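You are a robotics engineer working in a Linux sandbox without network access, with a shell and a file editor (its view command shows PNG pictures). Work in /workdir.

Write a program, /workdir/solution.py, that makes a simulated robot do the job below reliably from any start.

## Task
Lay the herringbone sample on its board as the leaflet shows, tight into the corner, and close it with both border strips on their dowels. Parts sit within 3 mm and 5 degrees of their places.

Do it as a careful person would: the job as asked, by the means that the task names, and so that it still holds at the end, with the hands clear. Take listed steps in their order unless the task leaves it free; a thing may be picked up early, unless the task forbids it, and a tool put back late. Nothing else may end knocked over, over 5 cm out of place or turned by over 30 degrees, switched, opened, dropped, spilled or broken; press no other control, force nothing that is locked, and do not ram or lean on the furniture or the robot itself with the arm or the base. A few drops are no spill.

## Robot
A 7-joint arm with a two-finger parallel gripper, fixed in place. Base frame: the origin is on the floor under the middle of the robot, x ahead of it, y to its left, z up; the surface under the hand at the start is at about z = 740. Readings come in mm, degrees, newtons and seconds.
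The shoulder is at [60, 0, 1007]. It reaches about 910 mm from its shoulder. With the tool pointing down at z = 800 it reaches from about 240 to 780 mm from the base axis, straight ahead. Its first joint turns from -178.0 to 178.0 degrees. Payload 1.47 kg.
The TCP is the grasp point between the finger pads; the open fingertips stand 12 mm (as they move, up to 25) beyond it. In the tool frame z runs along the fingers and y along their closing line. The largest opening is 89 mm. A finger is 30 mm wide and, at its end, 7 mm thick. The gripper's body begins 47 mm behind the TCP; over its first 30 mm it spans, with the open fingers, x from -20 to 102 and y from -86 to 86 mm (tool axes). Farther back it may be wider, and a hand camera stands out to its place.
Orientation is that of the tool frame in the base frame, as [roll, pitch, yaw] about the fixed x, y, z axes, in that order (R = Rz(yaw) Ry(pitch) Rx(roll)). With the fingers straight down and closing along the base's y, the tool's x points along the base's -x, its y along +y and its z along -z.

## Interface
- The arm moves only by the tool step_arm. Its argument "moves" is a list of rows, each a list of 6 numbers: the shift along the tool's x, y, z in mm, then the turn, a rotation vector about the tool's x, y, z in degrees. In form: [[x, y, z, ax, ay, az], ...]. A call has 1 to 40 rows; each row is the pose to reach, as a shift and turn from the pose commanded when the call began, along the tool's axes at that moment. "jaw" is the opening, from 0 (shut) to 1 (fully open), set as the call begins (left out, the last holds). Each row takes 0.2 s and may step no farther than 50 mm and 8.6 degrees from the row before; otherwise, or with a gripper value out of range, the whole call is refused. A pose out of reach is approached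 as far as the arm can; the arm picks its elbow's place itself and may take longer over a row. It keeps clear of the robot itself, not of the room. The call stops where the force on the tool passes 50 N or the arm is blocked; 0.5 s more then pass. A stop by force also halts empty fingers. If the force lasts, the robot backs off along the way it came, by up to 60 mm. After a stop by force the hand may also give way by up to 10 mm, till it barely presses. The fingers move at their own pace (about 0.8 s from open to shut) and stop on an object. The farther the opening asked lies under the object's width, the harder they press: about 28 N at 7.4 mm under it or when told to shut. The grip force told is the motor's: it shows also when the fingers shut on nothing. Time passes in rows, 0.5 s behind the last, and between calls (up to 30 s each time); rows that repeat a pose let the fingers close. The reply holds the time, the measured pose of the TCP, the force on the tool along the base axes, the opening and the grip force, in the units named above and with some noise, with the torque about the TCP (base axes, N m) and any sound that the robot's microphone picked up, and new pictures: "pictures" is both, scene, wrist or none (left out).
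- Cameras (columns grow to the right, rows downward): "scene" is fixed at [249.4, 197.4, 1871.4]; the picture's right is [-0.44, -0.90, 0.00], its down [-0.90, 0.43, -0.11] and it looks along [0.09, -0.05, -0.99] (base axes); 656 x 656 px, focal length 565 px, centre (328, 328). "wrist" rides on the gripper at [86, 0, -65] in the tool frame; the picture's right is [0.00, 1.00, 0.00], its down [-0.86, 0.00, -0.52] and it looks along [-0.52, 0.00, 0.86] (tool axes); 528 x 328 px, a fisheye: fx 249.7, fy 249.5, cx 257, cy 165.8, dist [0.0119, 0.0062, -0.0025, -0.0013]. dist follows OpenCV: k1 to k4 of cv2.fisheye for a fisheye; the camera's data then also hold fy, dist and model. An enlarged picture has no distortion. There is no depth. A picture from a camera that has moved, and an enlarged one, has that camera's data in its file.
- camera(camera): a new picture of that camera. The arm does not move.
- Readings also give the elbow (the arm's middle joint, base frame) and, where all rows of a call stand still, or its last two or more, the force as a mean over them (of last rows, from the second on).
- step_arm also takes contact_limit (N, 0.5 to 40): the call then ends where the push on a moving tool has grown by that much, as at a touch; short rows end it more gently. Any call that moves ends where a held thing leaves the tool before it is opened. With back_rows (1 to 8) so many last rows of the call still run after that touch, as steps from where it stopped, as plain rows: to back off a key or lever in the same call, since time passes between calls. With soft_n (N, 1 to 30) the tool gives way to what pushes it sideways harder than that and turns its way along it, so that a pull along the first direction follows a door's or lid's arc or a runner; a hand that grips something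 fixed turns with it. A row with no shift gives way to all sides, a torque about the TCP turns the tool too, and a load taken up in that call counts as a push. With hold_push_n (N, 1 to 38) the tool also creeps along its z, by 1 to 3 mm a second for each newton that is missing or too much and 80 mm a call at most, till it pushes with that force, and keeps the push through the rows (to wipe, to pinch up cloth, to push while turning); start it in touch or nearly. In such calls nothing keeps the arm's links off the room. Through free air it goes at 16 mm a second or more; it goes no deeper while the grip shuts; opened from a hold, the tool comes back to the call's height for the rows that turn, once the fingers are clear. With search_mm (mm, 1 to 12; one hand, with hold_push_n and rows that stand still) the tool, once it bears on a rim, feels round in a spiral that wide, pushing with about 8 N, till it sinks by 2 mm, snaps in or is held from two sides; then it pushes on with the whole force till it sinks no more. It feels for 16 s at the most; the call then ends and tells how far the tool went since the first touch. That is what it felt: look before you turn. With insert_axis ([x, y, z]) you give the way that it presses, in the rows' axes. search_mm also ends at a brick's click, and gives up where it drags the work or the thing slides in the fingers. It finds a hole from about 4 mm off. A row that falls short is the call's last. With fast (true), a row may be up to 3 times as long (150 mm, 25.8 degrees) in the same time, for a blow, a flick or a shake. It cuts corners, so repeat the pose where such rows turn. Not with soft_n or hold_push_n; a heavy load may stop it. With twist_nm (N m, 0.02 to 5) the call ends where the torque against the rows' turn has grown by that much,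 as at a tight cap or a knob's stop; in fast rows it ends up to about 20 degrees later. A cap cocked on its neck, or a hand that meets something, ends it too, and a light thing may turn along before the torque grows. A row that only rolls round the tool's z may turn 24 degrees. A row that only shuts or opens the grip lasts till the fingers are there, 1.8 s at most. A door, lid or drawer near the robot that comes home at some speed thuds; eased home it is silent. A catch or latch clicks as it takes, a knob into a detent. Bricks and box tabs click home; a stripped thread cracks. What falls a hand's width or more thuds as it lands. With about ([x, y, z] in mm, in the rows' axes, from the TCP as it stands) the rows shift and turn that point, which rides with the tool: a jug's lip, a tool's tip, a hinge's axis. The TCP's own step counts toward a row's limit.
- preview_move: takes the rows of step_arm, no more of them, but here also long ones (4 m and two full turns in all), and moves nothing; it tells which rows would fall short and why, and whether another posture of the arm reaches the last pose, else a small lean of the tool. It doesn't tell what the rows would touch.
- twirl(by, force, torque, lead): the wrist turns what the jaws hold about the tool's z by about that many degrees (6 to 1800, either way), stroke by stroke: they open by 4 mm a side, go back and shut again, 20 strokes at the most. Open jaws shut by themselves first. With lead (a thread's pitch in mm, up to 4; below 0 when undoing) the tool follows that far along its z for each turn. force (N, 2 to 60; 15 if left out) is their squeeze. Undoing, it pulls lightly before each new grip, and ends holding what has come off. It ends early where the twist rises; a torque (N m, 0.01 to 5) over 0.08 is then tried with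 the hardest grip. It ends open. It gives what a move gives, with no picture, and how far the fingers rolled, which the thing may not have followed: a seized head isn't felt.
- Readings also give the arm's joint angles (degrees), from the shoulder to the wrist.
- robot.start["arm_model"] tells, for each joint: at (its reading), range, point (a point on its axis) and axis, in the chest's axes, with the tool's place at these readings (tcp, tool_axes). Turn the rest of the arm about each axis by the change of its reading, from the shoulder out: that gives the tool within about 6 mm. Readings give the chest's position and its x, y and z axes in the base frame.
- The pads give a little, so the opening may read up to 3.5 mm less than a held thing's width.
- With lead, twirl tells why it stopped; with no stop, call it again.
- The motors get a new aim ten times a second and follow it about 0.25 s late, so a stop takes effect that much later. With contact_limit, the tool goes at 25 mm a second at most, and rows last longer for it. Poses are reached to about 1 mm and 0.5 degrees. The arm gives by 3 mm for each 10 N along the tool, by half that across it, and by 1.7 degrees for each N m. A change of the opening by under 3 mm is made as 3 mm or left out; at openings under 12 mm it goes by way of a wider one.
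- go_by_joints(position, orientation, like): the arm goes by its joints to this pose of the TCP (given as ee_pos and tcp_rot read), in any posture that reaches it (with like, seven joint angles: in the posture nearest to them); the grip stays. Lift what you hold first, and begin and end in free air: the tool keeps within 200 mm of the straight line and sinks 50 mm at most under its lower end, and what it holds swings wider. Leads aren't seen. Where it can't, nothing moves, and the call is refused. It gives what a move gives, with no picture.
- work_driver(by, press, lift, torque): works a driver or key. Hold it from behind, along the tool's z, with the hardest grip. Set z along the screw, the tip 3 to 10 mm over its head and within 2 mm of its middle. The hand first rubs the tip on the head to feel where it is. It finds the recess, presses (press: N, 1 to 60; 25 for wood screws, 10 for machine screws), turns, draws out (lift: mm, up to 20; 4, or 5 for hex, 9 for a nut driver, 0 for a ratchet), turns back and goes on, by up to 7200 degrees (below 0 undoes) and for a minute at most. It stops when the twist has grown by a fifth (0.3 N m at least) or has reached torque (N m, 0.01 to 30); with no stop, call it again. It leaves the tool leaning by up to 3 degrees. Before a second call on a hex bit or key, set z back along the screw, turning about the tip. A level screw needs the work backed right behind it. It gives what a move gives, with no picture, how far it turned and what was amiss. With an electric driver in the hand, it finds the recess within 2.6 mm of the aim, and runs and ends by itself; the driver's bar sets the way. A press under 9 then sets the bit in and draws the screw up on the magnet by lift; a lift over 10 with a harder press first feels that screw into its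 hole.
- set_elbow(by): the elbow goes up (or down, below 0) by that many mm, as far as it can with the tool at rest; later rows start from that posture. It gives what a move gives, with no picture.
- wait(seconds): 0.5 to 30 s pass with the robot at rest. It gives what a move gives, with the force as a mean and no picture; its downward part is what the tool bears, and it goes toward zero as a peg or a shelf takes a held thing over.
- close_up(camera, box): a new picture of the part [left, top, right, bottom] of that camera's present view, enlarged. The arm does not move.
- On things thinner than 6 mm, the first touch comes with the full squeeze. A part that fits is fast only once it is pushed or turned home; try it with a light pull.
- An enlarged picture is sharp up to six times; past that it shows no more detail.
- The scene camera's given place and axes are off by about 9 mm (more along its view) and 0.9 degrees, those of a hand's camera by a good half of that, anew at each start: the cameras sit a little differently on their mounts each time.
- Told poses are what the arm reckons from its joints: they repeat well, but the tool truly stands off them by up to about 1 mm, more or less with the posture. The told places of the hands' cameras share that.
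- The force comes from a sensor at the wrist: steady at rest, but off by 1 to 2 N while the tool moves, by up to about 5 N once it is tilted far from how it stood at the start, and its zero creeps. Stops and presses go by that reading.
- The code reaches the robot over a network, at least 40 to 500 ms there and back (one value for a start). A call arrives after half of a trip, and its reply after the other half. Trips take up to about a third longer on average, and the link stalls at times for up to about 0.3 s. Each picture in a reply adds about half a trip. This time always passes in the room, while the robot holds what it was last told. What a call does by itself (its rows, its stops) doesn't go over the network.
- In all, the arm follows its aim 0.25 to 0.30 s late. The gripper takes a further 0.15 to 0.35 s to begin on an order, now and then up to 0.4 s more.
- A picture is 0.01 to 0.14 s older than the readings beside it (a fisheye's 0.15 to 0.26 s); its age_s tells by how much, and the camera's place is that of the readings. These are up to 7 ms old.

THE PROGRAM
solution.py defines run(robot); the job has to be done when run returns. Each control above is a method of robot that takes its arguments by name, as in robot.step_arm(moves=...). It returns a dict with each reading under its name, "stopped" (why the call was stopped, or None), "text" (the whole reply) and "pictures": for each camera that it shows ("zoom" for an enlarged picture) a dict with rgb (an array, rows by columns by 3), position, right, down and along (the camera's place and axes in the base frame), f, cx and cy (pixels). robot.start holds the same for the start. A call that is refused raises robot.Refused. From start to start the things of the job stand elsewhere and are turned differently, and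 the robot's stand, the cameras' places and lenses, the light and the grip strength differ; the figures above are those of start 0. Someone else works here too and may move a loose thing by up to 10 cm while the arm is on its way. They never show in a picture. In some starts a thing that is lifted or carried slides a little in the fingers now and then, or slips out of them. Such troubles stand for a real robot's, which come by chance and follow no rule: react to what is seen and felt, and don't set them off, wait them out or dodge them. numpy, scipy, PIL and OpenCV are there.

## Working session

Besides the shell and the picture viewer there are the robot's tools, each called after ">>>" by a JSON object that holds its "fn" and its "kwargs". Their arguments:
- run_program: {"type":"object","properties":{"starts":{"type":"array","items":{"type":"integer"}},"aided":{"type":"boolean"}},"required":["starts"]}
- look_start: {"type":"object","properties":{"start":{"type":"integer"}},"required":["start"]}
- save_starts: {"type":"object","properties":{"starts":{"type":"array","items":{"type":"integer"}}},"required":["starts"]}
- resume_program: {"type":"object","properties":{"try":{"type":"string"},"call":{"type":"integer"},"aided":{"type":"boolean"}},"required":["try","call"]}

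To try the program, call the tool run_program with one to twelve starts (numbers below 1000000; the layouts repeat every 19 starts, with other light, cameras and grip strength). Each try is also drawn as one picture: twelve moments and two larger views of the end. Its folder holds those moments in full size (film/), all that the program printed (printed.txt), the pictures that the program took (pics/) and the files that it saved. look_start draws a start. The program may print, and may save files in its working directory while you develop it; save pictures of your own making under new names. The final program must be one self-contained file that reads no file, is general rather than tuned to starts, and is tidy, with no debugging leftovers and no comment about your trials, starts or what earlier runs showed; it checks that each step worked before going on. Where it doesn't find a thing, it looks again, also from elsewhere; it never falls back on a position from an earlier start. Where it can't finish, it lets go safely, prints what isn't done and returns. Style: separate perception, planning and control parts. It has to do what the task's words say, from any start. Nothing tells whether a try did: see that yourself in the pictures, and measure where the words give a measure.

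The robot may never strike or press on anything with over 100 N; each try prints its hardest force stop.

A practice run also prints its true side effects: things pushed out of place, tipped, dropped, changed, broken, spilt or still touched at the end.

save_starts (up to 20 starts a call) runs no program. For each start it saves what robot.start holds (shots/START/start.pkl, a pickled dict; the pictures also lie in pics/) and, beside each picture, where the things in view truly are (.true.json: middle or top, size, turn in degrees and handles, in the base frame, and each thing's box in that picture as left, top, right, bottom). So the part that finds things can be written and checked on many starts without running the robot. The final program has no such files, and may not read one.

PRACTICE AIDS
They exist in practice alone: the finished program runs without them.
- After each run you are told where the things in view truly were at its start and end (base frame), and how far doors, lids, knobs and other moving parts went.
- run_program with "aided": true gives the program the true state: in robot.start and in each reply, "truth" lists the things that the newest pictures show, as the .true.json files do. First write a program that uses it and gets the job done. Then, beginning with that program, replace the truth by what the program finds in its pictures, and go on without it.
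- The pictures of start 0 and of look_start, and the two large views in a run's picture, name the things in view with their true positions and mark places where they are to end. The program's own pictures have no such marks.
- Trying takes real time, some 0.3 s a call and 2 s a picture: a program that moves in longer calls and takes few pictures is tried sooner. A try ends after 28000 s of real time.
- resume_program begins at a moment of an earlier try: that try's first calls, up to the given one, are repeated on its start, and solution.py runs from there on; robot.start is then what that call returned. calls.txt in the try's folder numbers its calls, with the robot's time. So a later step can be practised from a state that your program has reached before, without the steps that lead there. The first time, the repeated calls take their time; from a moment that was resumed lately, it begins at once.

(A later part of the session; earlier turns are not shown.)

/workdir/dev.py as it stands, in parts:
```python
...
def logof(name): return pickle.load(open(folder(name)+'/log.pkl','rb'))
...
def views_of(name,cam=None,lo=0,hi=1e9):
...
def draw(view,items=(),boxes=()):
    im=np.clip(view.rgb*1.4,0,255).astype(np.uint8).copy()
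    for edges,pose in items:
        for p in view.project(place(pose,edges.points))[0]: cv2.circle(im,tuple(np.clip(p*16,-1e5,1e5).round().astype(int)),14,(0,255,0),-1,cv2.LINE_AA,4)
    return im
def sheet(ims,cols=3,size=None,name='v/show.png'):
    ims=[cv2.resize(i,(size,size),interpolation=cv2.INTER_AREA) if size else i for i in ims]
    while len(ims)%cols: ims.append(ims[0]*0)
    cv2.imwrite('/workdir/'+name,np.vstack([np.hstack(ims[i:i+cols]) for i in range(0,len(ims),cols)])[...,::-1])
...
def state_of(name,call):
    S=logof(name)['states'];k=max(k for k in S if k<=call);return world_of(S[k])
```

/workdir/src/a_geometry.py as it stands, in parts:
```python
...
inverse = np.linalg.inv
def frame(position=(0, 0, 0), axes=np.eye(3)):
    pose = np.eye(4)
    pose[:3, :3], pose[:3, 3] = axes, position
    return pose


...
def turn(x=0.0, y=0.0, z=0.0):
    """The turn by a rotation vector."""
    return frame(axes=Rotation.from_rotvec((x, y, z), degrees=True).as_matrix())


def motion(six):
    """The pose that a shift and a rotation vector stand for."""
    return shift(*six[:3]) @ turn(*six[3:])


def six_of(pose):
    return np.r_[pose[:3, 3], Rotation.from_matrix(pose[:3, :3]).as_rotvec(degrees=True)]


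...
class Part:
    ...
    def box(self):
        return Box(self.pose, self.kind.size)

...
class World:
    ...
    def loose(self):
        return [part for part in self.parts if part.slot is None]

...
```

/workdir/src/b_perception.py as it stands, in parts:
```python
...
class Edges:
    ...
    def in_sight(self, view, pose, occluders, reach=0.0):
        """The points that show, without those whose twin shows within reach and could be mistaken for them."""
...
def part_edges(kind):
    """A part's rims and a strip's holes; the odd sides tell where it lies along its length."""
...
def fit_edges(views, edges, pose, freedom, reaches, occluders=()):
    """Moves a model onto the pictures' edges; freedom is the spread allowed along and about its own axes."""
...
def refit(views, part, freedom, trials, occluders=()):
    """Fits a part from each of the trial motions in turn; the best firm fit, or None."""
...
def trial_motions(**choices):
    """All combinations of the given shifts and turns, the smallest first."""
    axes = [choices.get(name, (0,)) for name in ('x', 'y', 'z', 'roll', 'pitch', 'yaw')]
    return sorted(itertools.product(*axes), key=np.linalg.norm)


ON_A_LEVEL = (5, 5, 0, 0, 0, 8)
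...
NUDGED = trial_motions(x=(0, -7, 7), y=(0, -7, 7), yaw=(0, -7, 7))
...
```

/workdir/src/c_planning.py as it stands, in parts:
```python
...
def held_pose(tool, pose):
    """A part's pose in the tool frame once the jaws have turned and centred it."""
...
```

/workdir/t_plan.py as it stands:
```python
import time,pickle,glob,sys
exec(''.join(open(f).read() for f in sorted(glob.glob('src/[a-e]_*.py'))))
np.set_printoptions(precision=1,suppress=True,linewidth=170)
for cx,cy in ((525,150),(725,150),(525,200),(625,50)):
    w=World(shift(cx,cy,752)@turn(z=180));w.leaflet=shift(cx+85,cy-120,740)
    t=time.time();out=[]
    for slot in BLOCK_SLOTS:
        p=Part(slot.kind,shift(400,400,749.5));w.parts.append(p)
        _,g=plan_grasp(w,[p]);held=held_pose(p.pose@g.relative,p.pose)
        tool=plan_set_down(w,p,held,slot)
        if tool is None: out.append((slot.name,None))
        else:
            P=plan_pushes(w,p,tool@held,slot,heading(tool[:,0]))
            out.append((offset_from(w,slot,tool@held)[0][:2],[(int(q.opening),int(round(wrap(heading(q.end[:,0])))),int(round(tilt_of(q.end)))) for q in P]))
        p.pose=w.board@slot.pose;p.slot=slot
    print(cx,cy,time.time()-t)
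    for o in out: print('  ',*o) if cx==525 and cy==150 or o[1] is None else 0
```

```bash
cd /workdir && for s in 2 6; do grep -B4 -A6 'sits oddly\|did not come\|fingers missed' runs/020_start$s/trace.txt | grep -v candidate | cut -c1-170; echo ======; done; python3 t_plan.py | tail -5
```

```text
[444]   laid long oak block at row 4, column 4 [ 0.9 -0.7  0. ] -0.2773565672702034 0.99
[444] short walnut block at row 5, column 4 1
[444]   pick short walnut block 19.0 [481.3 -91.5 749.5   0.    0.    2.9] cost 48.0 [432.5 -12.9 772.7  15.8  12.    0. ]
[446]   sight short walnut block [-0.3  1.  -1.6] 0.97
[452] Taking stock again: the short walnut block sits oddly in the fingers.
[465]   search around [ 319.7 -159.9  759. ] missing []
[465] short walnut block at row 5, column 4 2
[465]   pick short walnut block 19.0 [ 319.7 -159.6  749.5    0.     0.    14.3] cost 0.0 [304.8 -31.6 770.1  45.9   0.    0. ]
[468]   sight short walnut block [ 0.6  0.9 -0.5] 1.0
[474]   hold [-1.5  0.3 -5.3 -0.1  0.   0. ] 0.96
[477]   hold [ 0.3 -0.1 -0.   0.  -0.1 -0. ] 0.95
======
[299] short oak block at row 6, column 1 1
[299]   pick short oak block 19.0 [493.7 237.2 749.5   0.    0.   62.8] cost 0.0 [494.3  28.7 770.1  34.1   0.    0. ]
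[302]   sight short oak block [-0.1  0.6 -0.1] 1.0
[305] width 0.0
[305] Taking stock again: the fingers missed the short oak block.
[312]   search around [493.1 237.4 759. ] missing []
[312] short oak block at row 6, column 1 2
[312]   pick short oak block 19.0 [519.3 329.  749.5   0.    0.   61.6] cost 0.0 [565.   35.6 770.1  26.   -0.    0. ]
[314]   sight short oak block [-0.3 -0.2 -0. ] 1.0
[320]   hold [-0.1  0.5 -0.7  0.1  0.   0.2] 0.95
[323]   hold [-0.1  0.7  0.5 -0.1 -0.1  0. ] 1.0
--
[406] long oak block at row 4, column 4 1
[406]   pick long oak block 19.0 [815.  322.  749.5   0.    0.  107.4] cost 196.0 [808.9  23.8 775.5 -56.   10.  -40.3]
[408]   sight long oak block [-0.2 -0.2  0.1] 1.0
[411] width 0.0
[411] Taking stock again: the fingers missed the long oak block.
[419]   search around [815.2 321.9 759. ] missing []
[419] long oak block at row 4, column 4 2
[419]   pick long oak block 19.0 [828.6 324.2 749.5   0.    0.  118.1] cost 176.0 [822.9  22.4 773.8 -54.7   8.8 -50.3]
[421]   sight long oak block [-0.1 -0.4 -0.1] 0.77
[421] long oak block at row 4, column 4 3
[421]   pick long oak block 19.0 [829.  324.3 749.5   0.    0.  118. ] cost 182.0 [825.4  21.  773.8 -53.4   8.8 -50.3]
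[424]   sight long oak block [ 0.4 -0.2 -0. ] 0.74
[430] Taking stock again: the long oak block sits oddly in the fingers.
[443]   search around [580.3 400.1 759. ] missing []
[443] long oak block at row 4, column 4 4
[443]   pick long oak block 19.0 [584.6 409.1 749.5   0.    0.   27.8] cost 0.0 [665.2  37.9 770.1 -10.1  -0.   -0. ]
[445]   sight long oak block [0.2 0.5 0.2] 1.0
[451]   hold [-0.3  1.  -0.  -0.   0.2 -0.1] 0.96
[453]   down True -0.0 [-0.  -0.2  0.  -0.   0.  -0.1]
--
[557]   pick square walnut block 19.0 [ 660.5 -259.6  749.5    0.     0.   -23.4] cost 0.0 [654.2 -23.4 770.1  -0.    0.    0. ]
[560]   sight square walnut block [ 0.1 -0.1  0.6] 1.0
[566]   hold [-0.8  0.3 -0.7  0.1 -0.5  0.2] 1.0
[568]   down True 4.7 [ 0.3 -0.3 -4.7  0.2  0.  -0.2]
[568] Taking stock again: the square walnut block did not come down where it should.
[581]   search around [ 500.2 -219.9  759. ] missing []
[581] square walnut block at row 6, column 5 3
[581]   pick square walnut block 19.0 [ 500.5 -219.9  749.5    0.     0.    63.4] cost 0.0 [492.4 -26.5 770.1  -0.1   0.    0. ]
[583]   sight square walnut block [ 0.5 -0.2  0.6] 1.0
[589]   hold [ 1.5 -0.4 -1.8 -0.1 -0.1  0.2] 0.94
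[591]   down True -1.1 [ 0.6 -0.4  1.1 -0.2 -0.1 -0. ]
======
   square oak block at row 6, column 6 None
525 200 0.6555507183074951
   square oak block at row 6, column 6 None
625 50 0.6416060924530029
   square oak block at row 6, column 6 None
```

```bash
cd /workdir && cat > t2.py <<'EOF'
from dev import *
ims=[]
for name,k0,k1 in (('020_start2',446,452),('020_start6',424,430)):
    w,cam=state_of(name,k0)
    V,cam=views_of(name,cam,k0,k1)
    part=min(w.loose(),key=lambda p:np.linalg.norm(p.box.centre-V[k0].tool[:3,3]+(0,0,60)))
    part.pose=refit([V[k0]],part,ON_A_LEVEL,NUDGED).pose
    L=logof(name)['log'];d=[L[i][2] for i in range(k0,k1) if L[i][0]=='step_arm' and L[i][2]['grip_force']>10][0]
    T=frame(d['ee_pos'],Rotation.from_euler('xyz',d['tcp_rot'],degrees=True).as_matrix())
    held=held_pose(T,part.pose);v=V[k1];print(d['gripper_width'],v.opening,six_of(held@turn(x=180)))
    pose=v.tool@held
    for tr in trial_motions(roll=(0,-10,10),pitch=(0,-10,10)):
        f=fit_edges([v],part_edges(part.kind),pose@motion(tr),(8,1,5,8,8,1),(5.,3.,1.5));print(tr[3:5],six_of(inverse(pose)@f.pose),round(f.support,2),f.firm,f.sought[:4],f.hits[:4])
    ims+=[draw(V[k0],[(part_edges(part.kind).in_sight(V[k0],part.pose,()),part.pose)]),draw(v,[(part_edges(part.kind).in_sight(v,pose,()),pose)])]
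sheet(ims,2,480)
EOF
python3 t2.py
```

```text
41.1 41.1 [-0.4  0.  23.2 -0.  -0.  -0. ]
(0, 0) [ -1.   -0.7  -1.3 -12.2   0.8   0. ] 0.98 True [19  9 19  9] [18  9 19  9]
(0, -10) [ -1.   -0.7  -1.3 -12.    0.8  -0.1] 0.96 True [19  9 19  9] [18  9 18  9]
(0, 10) [-11.    0.3  -3.    2.    0.9  -0.1] 0.77 False [19  9 19  9] [18  1 16  8]
(-10, 0) [ -1.   -0.7  -1.3 -12.1   0.8  -0.1] 0.96 True [19  9 19  9] [18  9 18  9]
(10, 0) [ -1.   -0.6  -1.3 -11.9   0.8  -0.1] 0.96 True [19  9 19  9] [18  9 18  9]
(-10, -10) [ -1.   -0.7  -1.3 -12.1   0.8  -0.1] 0.98 True [19  9 19  9] [18  9 19  9]
(-10, 10) [-11.9   0.   -2.9  -0.6   0.6  -0.1] 0.79 False [19  9 19  9] [19  1 16  8]
(10, -10) [ -0.9  -0.7  -1.2 -11.7   0.7  -0.2] 0.96 True [19  9 19  9] [18  9 18  9]
(10, 10) [-11.2   0.3  -2.9   2.6   0.6  -0.1] 0.77 False [19  9 19  9] [18  1 17  7]
41.1 41.1 [ -40.7    0.     1.5   74.1    0.  -164.1]
(0, 0) [-3.3 -1.   1.6  4.9  4.6 -0.4] 0.25 False [18  0 17  9] [8 0 3 0]
(0, -10) [ -3.   -1.1   8.    9.4 -24.3  -0.7] 0.36 False [18  0 18  9] [11  0  4  1]
(0, 10) [-3.1 -0.8  1.2  5.6  8.1 -0.7] 0.25 False [18  0 17  9] [7 0 4 0]
(-10, 0) [-10.3  -3.9  -9.8  -7.8  25.6  -3.3] 0.51 False [21  0 21  9] [ 6  0 20  0]
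(10, 0) [ -9.2  -1.2   2.9  16.8 -19.9  -2.7] 0.48 False [20  0 19  9] [18  0  3  2]
(-10, -10) [-12.   -3.3 -11.5 -19.6  14.6  -5.3] 0.6 False [21  0 22  9] [ 3  0 19  9]
(-10, 10) [  0.1   0.1   0.5 -10.1   8.5   0.2] 0.19 False [ 0  0 17  9] [0 0 5 0]
(10, -10) [ -5.4  -1.6   4.6  15.  -24.4  -1.4] 0.61 False [19  0  0  9] [17  0  0  0]
(10, 10) [-0.5 -1.   3.3 11.6  4.9 -0.8] 0.26 False [17  0 16  9] [8 0 3 0]
```

View /workdir/v/show.png

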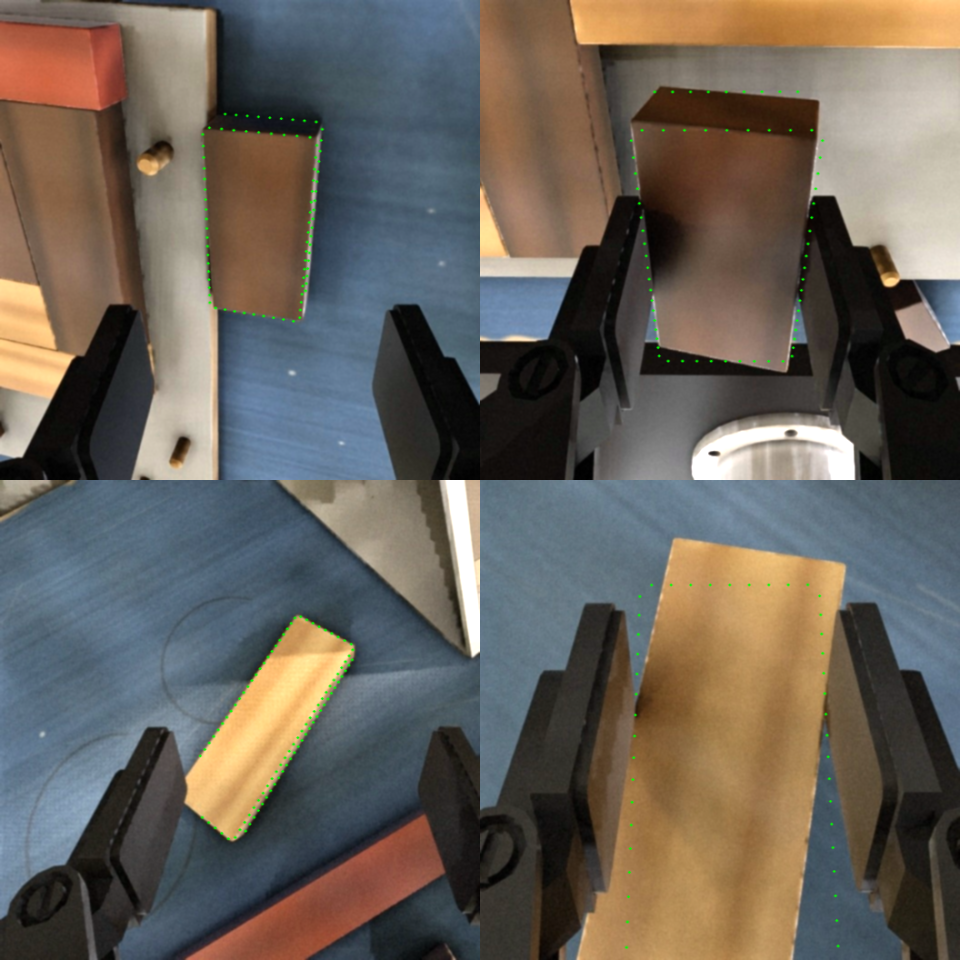

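```bash
cd /workdir && wc -l src/*.py && cat src/a_geometry.py
```

```text
  343 src/a_geometry.py
  629 src/b_perception.py
  360 src/c_planning.py
  118 src/d_control.py
  498 src/e_job.py
   54 src/z_dev.py
 2002 total
"""Lay the herringbone sample on its board and close it with the two border strips.

Sections: geometry, the kit, perception, planning, control, the job.
Lengths are in mm and angles in degrees; poses are 4x4 matrices, in the base frame unless named otherwise.
"""
import contextlib
import functools
import itertools
from collections import Counter
from dataclasses import dataclass

import cv2
import numpy as np
from scipy.spatial.transform import Rotation


# ======================================================================================
# Geometry
# ======================================================================================

CORNER_SIGNS = np.array(list(itertools.product((-1.0, 1.0), repeat=3)))
FAR = 90.0
inverse = np.linalg.inv


def frame(position=(0, 0, 0), axes=np.eye(3)):
    pose = np.eye(4)
    pose[:3, :3], pose[:3, 3] = axes, position
    return pose


def shift(x=0.0, y=0.0, z=0.0):
    return frame((x, y, z))


def turn(x=0.0, y=0.0, z=0.0):
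    """The turn by a rotation vector."""
    return frame(axes=Rotation.from_rotvec((x, y, z), degrees=True).as_matrix())


def motion(six):
    """The pose that a shift and a rotation vector stand for."""
    return shift(*six[:3]) @ turn(*six[3:])


def six_of(pose):
    return np.r_[pose[:3, 3], Rotation.from_matrix(pose[:3, :3]).as_rotvec(degrees=True)]


def between(start, end, share):
    return start @ motion(six_of(inverse(start) @ end) * share)


def raised(pose, height):
    return shift(z=height) @ pose


def place(pose, points):
    return np.asarray(points, float) @ pose[:3, :3].T + pose[:3, 3]


def heading(vector):
    return np.degrees(np.arctan2(vector[1], vector[0]))


def wrap(angle, period=360.0):
    return (angle + period / 2) % period - period / 2


def tilt_of(pose):
    """How far the z axis of a pose is from the vertical, up or down."""
    return np.degrees(np.arccos(min(abs(pose[2, 2]), 1.0)))


@dataclass(eq=False)
class Box:
    pose: np.ndarray
    size: np.ndarray

    @staticmethod
    def spanning(x, y, z):
        limits = np.array([x, y, z], float)
        return Box(frame(limits.mean(1)), np.abs(limits[:, 1] - limits[:, 0]))

    @property
    def centre(self):
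        return self.pose[:3, 3]

    def moved(self, pose):
        return Box(pose @ self.pose, self.size)

    def corners(self, margin=0.0):
        return place(self.pose, CORNER_SIGNS * np.maximum(self.size / 2 + margin, 0))

    def hides(self, eye, points):
        """Which of the points lie behind this box as seen from the eye."""
        to_box = inverse(self.pose)
        origin = place(to_box, eye)
        rays = place(to_box, points) - origin + 1e-9
        limits = (np.array([[-0.5], [0.5]]) * (self.size - 0.6) - origin)[:, None] / rays
        enter, leave = limits.min(0).max(1), limits.max(0).min(1)
        return (enter < leave) & (enter < 1) & (leave > 0)


def moved(boxes, pose):
    return [box.moved(pose) for box in boxes]


def lowest(boxes):
    return min(box.corners()[:, 2].min() for box in boxes)


def clearance(boxes, others):
    """The smallest gap between two sets of boxes (separating axes), up to FAR; negative where they overlap."""
    if not boxes or not others:
        return FAR
    a, b = (np.array([box.pose for box in group]) for group in (boxes, others))
    half_a, half_b = (np.array([box.size / 2 for box in group]) for group in (boxes, others))
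    offset = b[None, :, :3, 3] - a[:, None, :3, 3]
    rough = np.linalg.norm(offset, axis=2) - np.linalg.norm(half_a, axis=1)[:, None] - np.linalg.norm(half_b, axis=1)
    i, j = np.nonzero(rough < FAR)
    if not len(i):
        return FAR
    axes_a, axes_b = a[i, :3, :3].transpose(0, 2, 1), b[j, :3, :3].transpose(0, 2, 1)
    crossed = np.cross(axes_a[:, :, None], axes_b[:, None]).reshape(-1, 9, 3)
    axes = np.concatenate([axes_a, axes_b, crossed], 1)
    axes = axes / np.maximum(np.linalg.norm(axes, axis=2, keepdims=True), 1e-6)
    gaps = np.abs(axes @ offset[i, j][:, :, None])
    gaps -= np.abs(axes @ a[i, :3, :3]) @ half_a[i][:, :, None] + np.abs(axes @ b[j, :3, :3]) @ half_b[j][:, :, None]
    return min(FAR, np.where(np.linalg.norm(axes, axis=2) > 0.5, gaps[..., 0], -np.inf).max(1).min())


# ======================================================================================
# The kit and the hand
#
# Board frame: the origin is the fences' inner corner on the board's top, x runs along the left
# fence (down the leaflet's plan), y along the far fence (to the plan's right), z is up.
# ======================================================================================

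TABLE_Z = 740.0
CELL = 40.0
UNDERSIZE = 0.25
THICKNESS = 19.0
EASED_EDGE = 0.2
FIELD = 240.5
PLATE_THICKNESS = 12.0
STRIP_LENGTH, STRIP_WIDTH = 264.0, 24.0
HOLE_OFFSET, HOLE_RADIUS = 90.0, 4.3
DOWEL_HEIGHT = 15.0


@dataclass(frozen=True)
class Kind:
    """A sort of part, with its measures as it lies."""
    wood: str
    length: float
    width: float = CELL
    height: float = THICKNESS

    @property
    def size(self):
        return np.array([self.length, self.width, self.height])

    @property
    def symmetry(self):
        """The smallest turn about the vertical that leaves such a part as it was."""
        return 90 if self.length == self.width else 180

    @property
    def flat(self):
        return Kind(self.wood, *sorted(self.size, reverse=True))

    @property
    def stances(self):
        """The part lying flat, on its side and, if it is short enough to stand so, on its end."""
        length, width, height = self.flat.size
        sizes = [(length, width, height), (length, height, width)] + [(width, height, length)] * int(length == 2 * CELL)
        return [Kind(self.wood, *map(float, size)) for size in sizes]

    def __str__(self):
        if self.wood == 'cherry':
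            return 'border strip'
        return '%s %s block' % (('square', 'short', 'long')[round(self.flat.length / CELL) - 1], self.wood)


STRIP = Kind('cherry', STRIP_LENGTH, STRIP_WIDTH)


@dataclass(eq=False)
class Slot:
    """The place of one part in the board frame, and the way along x and y into the corner that it is laid against."""
    name: str
    kind: Kind
    pose: np.ndarray
    inward: tuple = (-1, -1)


def block_slot(wood, cells, row, column):
    """Oak runs along the rows of the plan and walnut down its columns."""
    extent = np.array([1, cells] if wood == 'oak' else [cells, 1])
    centre = (np.array([row, column]) + extent / 2) * (CELL - UNDERSIZE)
    kind = Kind(wood, cells * CELL)
    pose = shift(*centre, THICKNESS / 2) @ turn(z=90 if wood == 'oak' else 0)
    return Slot('%s at row %d, column %d' % (kind, row + 1, column + 1), kind, pose)


# The leaflet's steps 2 to 5 as (wood, cells, row, column), each ordered from the corner outward.
LEAFLET_STEPS = (
    (('oak', 3, 0, 0), ('walnut', 3, 1, 0), ('walnut', 1, 0, 3), ('oak', 3, 1, 1)),
    (('oak', 1, 4, 0), ('walnut', 3, 2, 1), ('walnut', 2, 0, 4), ('oak', 3, 2, 2)),
    (('oak', 2, 5, 0), ('walnut', 3, 3, 2), ('walnut', 3, 0, 5), ('oak', 3, 3, 3)),
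    (('walnut', 2, 4, 3), ('oak', 2, 4, 4), ('walnut', 1, 5, 4), ('oak', 1, 5, 5)),
)
BLOCK_SLOTS = [block_slot(*entry) for step in LEAFLET_STEPS for entry in step]
STRIP_SLOTS = [
    Slot('near border strip', STRIP, shift(253.3, 133.0, THICKNESS / 2) @ turn(z=90)),
    Slot('right border strip', STRIP, shift(108.6, 253.4, THICKNESS / 2), (1, -1)),
]
SLOTS = BLOCK_SLOTS + STRIP_SLOTS
KIT = [slot.kind for slot in SLOTS]
DOWEL_PLACES = [place(slot.pose, (side * HOLE_OFFSET, 0, 0))[:2] for slot in STRIP_SLOTS for side in (-1, 1)]

PLATE = Box.spanning((-30, FIELD + 30), (-30, FIELD + 30), (-PLATE_THICKNESS, 0))
FENCES = [Box.spanning((-STRIP_WIDTH, 0), (-STRIP_WIDTH, FIELD), (0, THICKNESS)),
          Box.spanning((0, FIELD + STRIP_WIDTH), (-STRIP_WIDTH, 0), (0, THICKNESS))]
DOWELS = [Box.spanning((x - 4, x + 4), (y - 4, y + 4), (0, DOWEL_HEIGHT)) for x, y in DOWEL_PLACES]
TABS = [Box.spanning(x, (FIELD / 2 - 12, FIELD / 2 + 12), (-PLATE_THICKNESS, -4))
        for x in ((-51, -30), (FIELD + 30, FIELD + 51))]

# Leaflet frame: the origin is the middle of its lower edge and x points from its face to its back.
LEAFLET_WIDTH = 420.0
LEAFLET_BOXES = [Box.spanning((0, 150), (-215, 215), (0, 305)).moved(turn(y=27)),
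                 Box.spanning((120, 260), (-215, 215), (0, 200))]

SHOULDER = np.array([60.0, 0.0, 1007.0])
WRIST_TO_TCP = 246.8
COLUMN = Box.spanning((-100, 125), (-70, 70), (600, 1080))

MAX_OPENING = 89.0
FINGER_HALF_WIDTH = 15.0
CAMERA_IN_TOOL = frame((86, 0, -65)) @ turn(y=-31.1) @ turn(z=90)
FISHEYE_FOCAL, FISHEYE_CENTRE, FISHEYE_SIZE = 249.7, np.array([257.0, 165.8]), np.array([528, 328])


def fingertip(opening):
    """How far the fingertips stand beyond the TCP; they swing on an arc."""
    return float(np.interp(opening, (0, 18, 27, 40, 53, 71, 89), (24.4, 25.3, 25.0, 24.1, 22.6, 18.5, 12.4)))


def finger_boxes(opening):
    """Both fingers in the tool frame: the thin plate, the rib on its back and the knuckle."""
    tip, inner = fingertip(opening), opening / 2
    pieces = ((FINGER_HALF_WIDTH, 6.8, (tip - 40, tip)), (8.5, 13.6, (tip - 40, tip - 7.5)),
              (13.5, 17.0, (-47, tip - 37)))
    return [Box.spanning((-half, half), (side * inner, side * (inner + thickness)), z)
            for half, thickness, z in pieces for side in (-1, 1)]


def palm_boxes(opening):
    """The gripper's links and the face of its body, in the tool frame."""
    span = 54 + 0.37 * opening
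    return [Box.spanning((-9, 9), (side * opening / 2, side * span), (-80, fingertip(opening) - 52))
            for side in (-1, 1)] + [Box.spanning((-28, 28), (-53, 53), (-62, -47))]


BODY_BOXES = [Box.spanning((-40, 40), (-55, 55), (-300, -62)),
              Box.spanning((-57, -30), (-25, 25), (-119, -79)),
              Box.spanning((35, 109), (-22, 22), (-125, -60))]


def hand_boxes(opening):
    return finger_boxes(opening) + palm_boxes(opening) + BODY_BOXES


@dataclass(eq=False)
class Part:
    """A block or strip and where it was last seen; slot is set once it has been laid."""
    kind: Kind
    pose: np.ndarray
    slot: Slot = None

    @property
    def box(self):
        return Box(self.pose, self.kind.size)

    @property
    def astray(self):
        """Whether it is anything but flat on the table."""
        return self.kind != self.kind.flat or self.box.corners()[:, 2].max() > TABLE_Z + THICKNESS + 4


class World:
    """What is known of the table."""

    def __init__(self, board):
        self.board = board
        self.table = np.empty((0, 2), np.float32)
        self.leaflet = None
        self.parts = []
        self.failed_grasps = []

    @property
    def middle(self):
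        return place(self.board, (FIELD / 2, FIELD / 2, 0))

    def on_table(self, points, margin=0.0):
        """Whether all the points lie this far inside the outline of the table's top."""
        return all(cv2.pointPolygonTest(self.table, (float(x), float(y)), True) >= margin for x, y, _ in points)

    def forget(self, part):
        self.parts = [other for other in self.parts if other is not part]

    def missing(self):
        """The kinds of the parts whose places aren't known."""
        return list((Counter(KIT) - Counter(part.kind.flat for part in self.parts)).elements())

    def loose(self):
        return [part for part in self.parts if part.slot is None]

    def laid(self):
        return [part for part in self.parts if part.slot is not None]

    def open_slots(self):
        return [slot for slot in SLOTS if all(part.slot is not slot for part in self.parts)]

    def board_boxes(self):
        return moved([PLATE] + FENCES + DOWELS + TABS, self.board)

    def leaflet_boxes(self):
        return [] if self.leaflet is None else moved(LEAFLET_BOXES, self.leaflet)

    def part_boxes(self, without=None):
        return [part.box for part in self.parts if part is not without]

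    def obstacles(self, without=None):
        return self.board_boxes() + self.part_boxes(without)

    def tall_things(self):
        return self.leaflet_boxes() + [COLUMN]

    def top(self, without=None):
        """The height of the highest part or fence."""
        return max(box.corners()[:, 2].max() for box in self.obstacles(without))
```

```bash
cd /workdir && cat src/c_planning.py
```

```text
# ======================================================================================
# Planning
# ======================================================================================

DOWN = turn(x=180)
CAMERA_SLANT = 31.1
WRIST_TURN_LIMIT = 140.0
HOVER = 65.0
CARRY_CLEARANCE = 16.0
RELEASE_MARGIN = 6.0


# ---------------------------------------------------------------- reach and routes

def polar(tool):
    """A tool pose as radius, azimuth and height about the arm's first axis, yaw from the azimuth, and lean."""
    offset, axis = tool[:3, 3] - SHOULDER, np.cross((0, 0, -1), tool[:3, 2])
    swing = axis / (np.linalg.norm(axis) + 1e-9) * np.degrees(np.arccos(np.clip(-tool[2, 2], -1, 1)))
    yaw, azimuth = heading((turn(*-swing) @ tool)[:, 0]), heading(offset)
    return np.r_[np.hypot(*offset[:2]), azimuth, tool[2, 3], wrap(yaw - azimuth), place(turn(z=-yaw), swing)[:2]]


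def from_polar(values):
    radius, azimuth, height, yaw, lean_x, lean_y = values
    return (shift(*SHOULDER[:2], height) @ turn(z=azimuth) @ shift(x=radius) @ turn(z=yaw) @ turn(lean_x, lean_y)
            @ DOWN)


def in_reach(tool, margin=5.0):
    """Whether the wrist's centre lies between the folded and the stretched arm's spans."""
    axis = tool[:3, 2]
    arm = tool[:3, 3] - WRIST_TO_TCP * axis - SHOULDER
    span = np.hypot(arm @ axis, np.linalg.norm(np.cross(arm, axis)) - 76)
    return 134 + margin <= span <= 645 - margin


def workable(*tools):
    return all(map(in_reach, tools)) and abs(polar(tools[0])[3]) <= WRIST_TURN_LIMIT


def lifted_to(tool, boxes, height):
    """The tool raised or lowered so that the lowest of the boxes it carries is at this height."""
    return raised(tool, height - lowest(moved(boxes, tool)))


def plan_route(start, goal, carried, obstacles):
    """Poses that swing the hand about the arm's first axis to the goal, drawing in or rising as needed; or None."""
    ends = polar(start), polar(goal)
    needed = min(12.0, *(clearance(moved(carried, tool), obstacles) - 1.5 for tool in (start, goal)))
    for rise, radius in itertools.product((0, 60, 160), (None, 560, 480, 400, 320)):
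        vias = [np.r_[radius or end[0], end[1], end[2] + rise, end[3:]] for end in ends] if rise or radius else []
        stops = [ends[0]] + vias + [ends[1]]
        poses = []
        for a, b in zip(stops, stops[1:]):
            steps = np.abs(b - a) / (25, 2.5, 25, 6, 4, 4)
            poses += [from_polar(a + (b - a) * share) for share in np.linspace(0, 1, int(steps.max()) + 2)[1:]]
        if (all(in_reach(pose, 1.0) for pose in poses)
                and all(clearance(moved(carried, pose), obstacles) >= needed for pose in poses)):
            return poses
    return None


def plan_look(point, distance, yaw, slant, obstacles):
    """A tool pose whose camera looks at the point, as nearly with this yaw and slant as the arm allows; or None."""
    changes = itertools.product((0, -15, 15, -30, 30, -50, 50, -90, 90, 180), (0, -10, 10, -20, 20, 30, 40, 55))
    for more_yaw, more_slant in sorted(changes, key=lambda change: abs(change[0]) + 1.6 * abs(change[1])):
        camera = shift(*point) @ turn(z=yaw + more_yaw) @ DOWN @ turn(y=slant + more_slant) @ turn(z=90)
        tool = camera @ shift(z=-distance) @ inverse(CAMERA_IN_TOOL)
        if (abs(slant + more_slant) <= 42 and workable(tool) and in_reach(tool, 15)
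                and clearance(moved(hand_boxes(MAX_OPENING), tool), obstacles) > 25):
            return tool
    return None


# ---------------------------------------------------------------- grasps

@dataclass
class Grasp:
    """How the hand takes a part. All but relative, the tool's pose in the part's frame, are choices of the planner."""
    relative: np.ndarray
    opening: float
    skew: float
    margin: float
    cost: float


@functools.lru_cache(maxsize=None)
def grasp_choices(kind):
    """The ways to take a part across its width, the plainest first.

    A pitch or roll of the tool gains reach or room; with a skew the closing jaws turn the part.
    """
    room = kind.length / 2 - 20
    offsets = [side * offset for offset in (20, 40, 70, 100) if offset <= room for side in (-1, 1)] + [0]
    fits = [(7.5 if kind.flat == STRIP else 13.0, 16.0, 3.0, 0), (6.5, 8.0, 1.5, 25)]
    skews = (0, -12, 12, -24, 24, -36, 36) if kind.width == CELL else (0,)
    choices = []
    for pitch, roll, skew, (depth, spare, margin, extra) in itertools.product(
            (0, 6, -6, 12, -12, 20, -20, 30, 40, 50), (0, -6, 6, -12, 12), skews, fits):
        attitude = turn(z=skew) @ DOWN @ turn(y=pitch) @ turn(x=roll) @ shift(z=-fingertip(kind.width))
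        depth = min(depth + 0.3 * abs(pitch) + 0.4 * abs(roll), 15.5)
        pads = [Box.spanning((-FINGER_HALF_WIDTH, FINGER_HALF_WIDTH), (-kind.width / 2 - 7, kind.width / 2 + 7),
                             (0, fingertip(kind.width)))]
        attitude = lifted_to(attitude, pads, kind.height / 2 - depth)
        opening = (kind.width + 34 * abs(np.sin(np.radians(skew)))) / np.cos(np.radians(skew)) + spare + abs(roll) / 3
        for offset, spin in itertools.product(offsets, range(0, 360, kind.symmetry)):
            cost = abs(pitch) + 4 * abs(roll) + 3 * abs(skew) + 0.3 * abs(offset) + extra
            relative = turn(z=spin) @ shift(x=offset) @ attitude
            choices.append(Grasp(relative, min(opening, MAX_OPENING), skew, margin, cost))
    return sorted(choices, key=lambda grasp: grasp.cost)


def hover_pose(tool):
    """Where the hand waits and looks before it goes down to this pose."""
    back = tool @ shift(z=-HOVER)
    return raised(back, tool[2, 3] + HOVER - back[2, 3])


def approach_pose(part, tool):
    """Where the fingers start to feel their way down along the part's sides."""
    return shift(*part.pose[:3, 2] * 22) @ tool


def grasp_fits(world, part, grasp):
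    tool = part.pose @ grasp.relative
    if (tilt_of(tool) > 55 or (grasp.skew and tilt_of(part.pose) > 3)
            or any(np.linalg.norm(six_of(inverse(tool) @ failed)) < 10 for failed in world.failed_grasps)
            or not workable(tool, raised(tool, 45), hover_pose(tool))):
        return False
    others, hand = world.obstacles(part), hand_boxes(grasp.opening)
    closed = moved(finger_boxes(part.kind.width), tool)
    turned = shift(*tool[:3, 3]) @ turn(z=grasp.skew) @ shift(*-tool[:3, 3]) @ raised(part.pose, 1.0)
    return (lowest(closed + moved(hand, tool)) > TABLE_Z + 2.5
            and all(clearance(moved(hand, pose), others) >= grasp.margin for pose in (tool, approach_pose(part, tool)))
            and clearance(closed, others) >= 0.5 and clearance(moved(hand, tool), [part.box]) >= 2.0
            and (not grasp.skew or clearance([Box(turned, part.kind.size)], others) >= 0.9)
            and all(clearance(moved(hand, pose), world.tall_things()) >= 10 for pose in (tool, hover_pose(tool))))


def plan_grasp(world, parts):
    """The part among these to take next, with its grasp; or None. Easy grasps and parts at the board go first."""
    best_cost, best = np.inf, None
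    for part in parts:
        remoteness = 0.5 * min(clearance([part.box], [PLATE.moved(world.board)]), 45) - 8 * part.box.centre[2]
        for grasp in grasp_choices(part.kind):
            if grasp.cost + remoteness >= best_cost:
                break
            cost = grasp.cost + remoteness + 0.02 * abs(polar(part.pose @ grasp.relative)[3])
            if cost < best_cost and grasp_fits(world, part, grasp):
                best_cost, best = cost, (part, grasp)
    return best


def plan_drag(world, part):
    """Where shut fingers press on a part that can't be taken, and the level way that they draw it; or None."""
    top, fingers = place(part.pose, (0, 0, part.kind.height / 2)), finger_boxes(0)
    others = world.obstacles(part)
    beside = [box for box in others if box.corners()[:, 2].max() > part.box.corners()[:, 2].min() + 3]
    core = Box(raised(part.pose, 1.5), part.kind.size - 2)
    now = min(clearance([core], beside), 0.0)
    ways = [turn(z=angle)[:3, 0] * length for angle in heading(part.pose[:, 0]) + np.arange(0, 360, 22.5)
            for length in (18, 35)]

    def worth(way):
        gaps = [clearance([core.moved(shift(*way * share))], beside) for share in np.linspace(0.2, 1, 5)]
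        awkward = max(abs(np.linalg.norm((top + way - SHOULDER)[:2]) - 480) - 180, 0)
        return min(gaps[-1], 20) - awkward + 0.02 * np.linalg.norm(way) - 100 * (min(gaps) < now - 0.5)

    for way in sorted(ways, key=worth, reverse=True)[:8]:
        for pitch, yaw in itertools.product((0, 15, -15, 30, 45), (0, 90, -90)):
            attitude = turn(z=heading(top - SHOULDER)) @ turn(y=-pitch) @ turn(z=yaw) @ DOWN
            press = lifted_to(shift(*top) @ attitude @ shift(z=-fingertip(0)), fingers, top[2])
            poses = [press, shift(*way) @ press, raised(press, 45)]
            if workable(*poses) and all(clearance(moved(hand_boxes(0), pose), others + world.tall_things()) > -1
                                        for pose in poses):
                return press, way
    return None


# ---------------------------------------------------------------- pushing a block home

@dataclass
class Push:
    """The fingers go down at start and move level to end; there a push home meets the neighbours."""
    start: np.ndarray
    end: np.ndarray
    opening: float
    home: bool


PUSH_RUN_UP = 5.0
PUSH_HEIGHT = 4.0
STRADDLE = 22.0
PUSH_STYLES = sorted(itertools.product((0, -3, 3, -6, 6, -10, 10), (0, 6, 12), (0.0, STRADDLE), (0, 90, -90, 180)),
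                     key=lambda style: 3 * abs(style[0]) + 2 * style[1] + 0.8 * style[2] + 0.1 * abs(style[3]))


def plan_push(world, part, box, axis, travel, home, yaw):
    """One push of a part, which lies at box, toward the corner along an axis of the board; or None.

    Shut fingers push with their back or their sides; slightly open ones straddle a dowel and push with their sides.
    """
    outward, sideways = world.board[:3, axis], world.board[:3, 1 - axis]
    others = world.obstacles(part)
    shares = np.linspace(0, 1, int(travel / 4) + 2)
    if any(clearance([box.moved(shift(*-outward * travel * share))], moved(DOWELS, world.board)) < 1.5
           for share in shares):
        return None
    for aside, lean, opening, spin in PUSH_STYLES:
        attitude = turn(z=yaw + spin) @ DOWN
        if opening and abs(attitude[:3, 0] @ outward) < 0.7:
            continue
        fingers = finger_boxes(opening)
        attitude = turn(*np.cross(outward, (0, 0, 1)) * lean) @ attitude @ shift(z=-fingertip(opening))
        behind = box.centre + sideways * aside + outward * (np.abs(outward @ box.pose[:3, :3]) @ box.size / 2 + 25)
        touch = lifted_to(shift(*behind) @ attitude, fingers, world.board[2, 3] + PUSH_HEIGHT)
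        for _ in range(3):
            touch = shift(*-outward * clearance(moved(fingers, touch), [box])) @ touch
        start, end = shift(*outward * PUSH_RUN_UP) @ touch, shift(*-outward * travel) @ touch
        if (workable(start, end, raised(start, 25))
                and all(clearance(moved(fingers, between(start, end, share)), others) >= 2.5 for share in shares)
                and clearance(moved(hand_boxes(opening), end), world.tall_things()) >= 10):
            return Push(start, end, opening, home)
    return None


def offset_from(world, slot, pose):
    """How far a part at this pose lies from its slot along the board's axes, and by what angle."""
    local = inverse(world.board) @ pose
    return local[:3, 3] - slot.pose[:3, 3], wrap(heading(local[:, 0]) - heading(slot.pose[:, 0]), slot.kind.symmetry)


def in_slot(world, slot, pose, play):
    """Whether a part at this pose is in its slot. It can't be deeper in the corner, so that way only counts as error."""
    offset, angle = offset_from(world, slot, pose)
    gaps = -offset[:2] * slot.inward
    return gaps.max() < play and gaps.min() > -5 and abs(offset[2]) < 3 and abs(angle) < play and tilt_of(pose) < 2


def plan_pushes(world, part, pose, slot, yaw):
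    """The pushes that take a block from a pose near its slot into it: nearly home one way, then home both ways."""
    offset, angle = offset_from(world, slot, pose)
    if abs(angle) > 12 or abs(offset[2]) > 2.5 or tilt_of(pose) > 3 or offset[:2].min() < -2 or offset[:2].max() > 75:
        return None
    yaw = heading(world.board[:, 0]) + 90 * round(wrap(yaw - heading(world.board[:, 0])) / 90)
    across = int(abs(slot.pose[1, 1]) > 0.5)
    for first in (across, 1 - across):
        gaps, box, pushes = np.maximum(offset[:2], 0), Box(pose, part.kind.size), []
        for axis, left in [(first, 1.5)] * int(gaps[first] > 3) + [(1 - first, 0), (first, 0)]:
            pushes.append(plan_push(world, part, box, axis, gaps[axis] - left, left == 0, yaw))
            if pushes[-1] is None:
                break
            gaps[axis] = left
            box = Box(world.board @ shift(*gaps) @ slot.pose, part.kind.size)
        else:
            return pushes
    return None


# ---------------------------------------------------------------- where to put a held part

def held_pose(tool, pose):
    """A part's pose in the tool frame once the jaws have turned and centred it."""
    held = inverse(tool) @ pose
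    across = np.abs(held[1, :2]).argmax()
    side = held[:3, across] * np.sign(held[1, across])
    axes = Rotation.from_rotvec(np.cross(side, (0, 1, 0)) / np.sinc(np.arccos(min(side[1], 1.0)) / np.pi)).as_matrix()
    held = frame(axes=axes) @ held @ turn(z=90 * (1 - across))
    return shift(y=-held[1, 3]) @ held


def laid_flat(pose, height):
    return shift(*pose[:2, 3], height) @ turn(z=heading(pose[:, 0]))


def load_boxes(kind, held, opening):
    """The hand with the part that it holds, in the tool frame."""
    return hand_boxes(opening) + [Box(held, kind.size)]


def turned_ways(pose, kind, held):
    """The tool poses that put a held part at a pose, the one with the least turn of the wrist first."""
    tools = [pose @ turn(z=spin) @ inverse(held) for spin in range(0, 360, kind.symmetry)]
    return sorted(tools, key=lambda tool: abs(polar(tool)[3]))


def can_release(world, part, held, tool, margin):
    """Whether the hand can set a part down with the tool at this pose and open."""
    load = moved(load_boxes(part.kind, held, part.kind.width + RELEASE_MARGIN), tool)
    others = [box for box in world.obstacles(part) if box.corners()[:, 2].max() > lowest(load) + 1.5]
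    return (workable(tool, raised(tool, 45), tool @ shift(z=-25)) and lowest(load[:-1]) > lowest(load[-1:]) + 1
            and clearance(load, others) >= margin and clearance(load, world.tall_things()) >= 10)


def plan_set_down(world, part, held, slot):
    """The tool pose that sets a block down just off its slot, with room for the fingers; or None."""
    if tilt_of(held) > 16:
        return None
    for lengthwise, crosswise in itertools.product((5.5, 9, 14, 20, 26, 34, 42, 50), (19.5, 23)):
        for tool in turned_ways(world.board @ slot.pose, part.kind, held):
            closes_along_x = abs(tool[:3, 1] @ world.board[:3, 0]) > 0.7
            gaps = (crosswise, lengthwise) if closes_along_x else (lengthwise, crosswise)
            tool = shift(*world.board[:3, :2] @ gaps) @ tool
            if (can_release(world, part, held, tool, 2.5)
                    and plan_pushes(world, part, tool @ held, slot, heading(tool[:, 0])) is not None):
                return tool
    return None


def parts_in_the_way(world, part, slot):
    """The other loose parts that have to go before this part can be laid in its slot."""
    if slot.kind == STRIP:
        zone = Box(world.board @ slot.pose, STRIP.size + (16, 44, 0))
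    elif plan_set_down(world, part, inverse(grasp_choices(slot.kind)[0].relative), slot) is None:
        zone = Box(world.board @ shift(35, 35) @ slot.pose, slot.kind.size + (70, 70, 0))
    else:
        return []
    return [other for other in world.loose() if other is not part and clearance([other.box], [zone]) < 0]


def neighbours(world, parts):
    """The other loose parts that lie so near these as to keep the fingers off."""
    return [other for other in world.loose()
            if other not in parts and clearance([other.box], [part.box for part in parts]) < 25]


def plan_seating(world, held, slot):
    """The tool pose that has a strip seated on its dowels; None if it is held too far from level or off its middle."""
    if tilt_of(held) > 8 or abs(held[0, 3]) > 45:
        return None
    return next((tool for tool in turned_ways(world.board @ slot.pose, STRIP, held)
                 if workable(tool, raised(tool, 45))), None)


def plan_parking(world, part, held, near):
    """The tool pose that sets a part on a free spot of the table from which it is easy to take; or None.

    A part that is held on its side or end is set down leaning so far that it will sink flat.
    """
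    spots = [np.array(spot) for spot in itertools.product(range(240, 720, 20), range(-600, 601, 20))]
    spots = [spot for spot in spots if 290 < np.linalg.norm(spot - SHOULDER[:2]) < 660]
    others, keep_off = world.obstacles(part), [PLATE.moved(world.board)]
    leans = (0,) if part.kind == part.kind.flat else (45, -45)
    for margin in (24, 10):
        for spot in sorted(spots, key=lambda spot: np.linalg.norm(spot - near[:2])):
            if clearance([Box(shift(*spot, TABLE_Z + 10), np.full(3, 20.0))], others) < margin:
                continue
            for yaw, lean in itertools.product((0, 90, 45, -45), leans):
                pose = shift(*spot) @ turn(z=heading(spot - SHOULDER[:2]) + yaw) @ turn(x=lean)
                pose = lifted_to(pose, [Box(np.eye(4), part.kind.size)], TABLE_Z)
                box = Box(pose, part.kind.size + (0, 30 * bool(lean), 0))
                if (clearance([box], others) < margin or clearance([box], world.tall_things()) < FAR
                        or clearance([box], keep_off) < 2 * margin + 10 or not world.on_table(box.corners(), 45)):
                    continue
                for tool in turned_ways(pose, part.kind, held):
                    if can_release(world, part, held, tool, margin / 2):
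                        return tool
    return None
```

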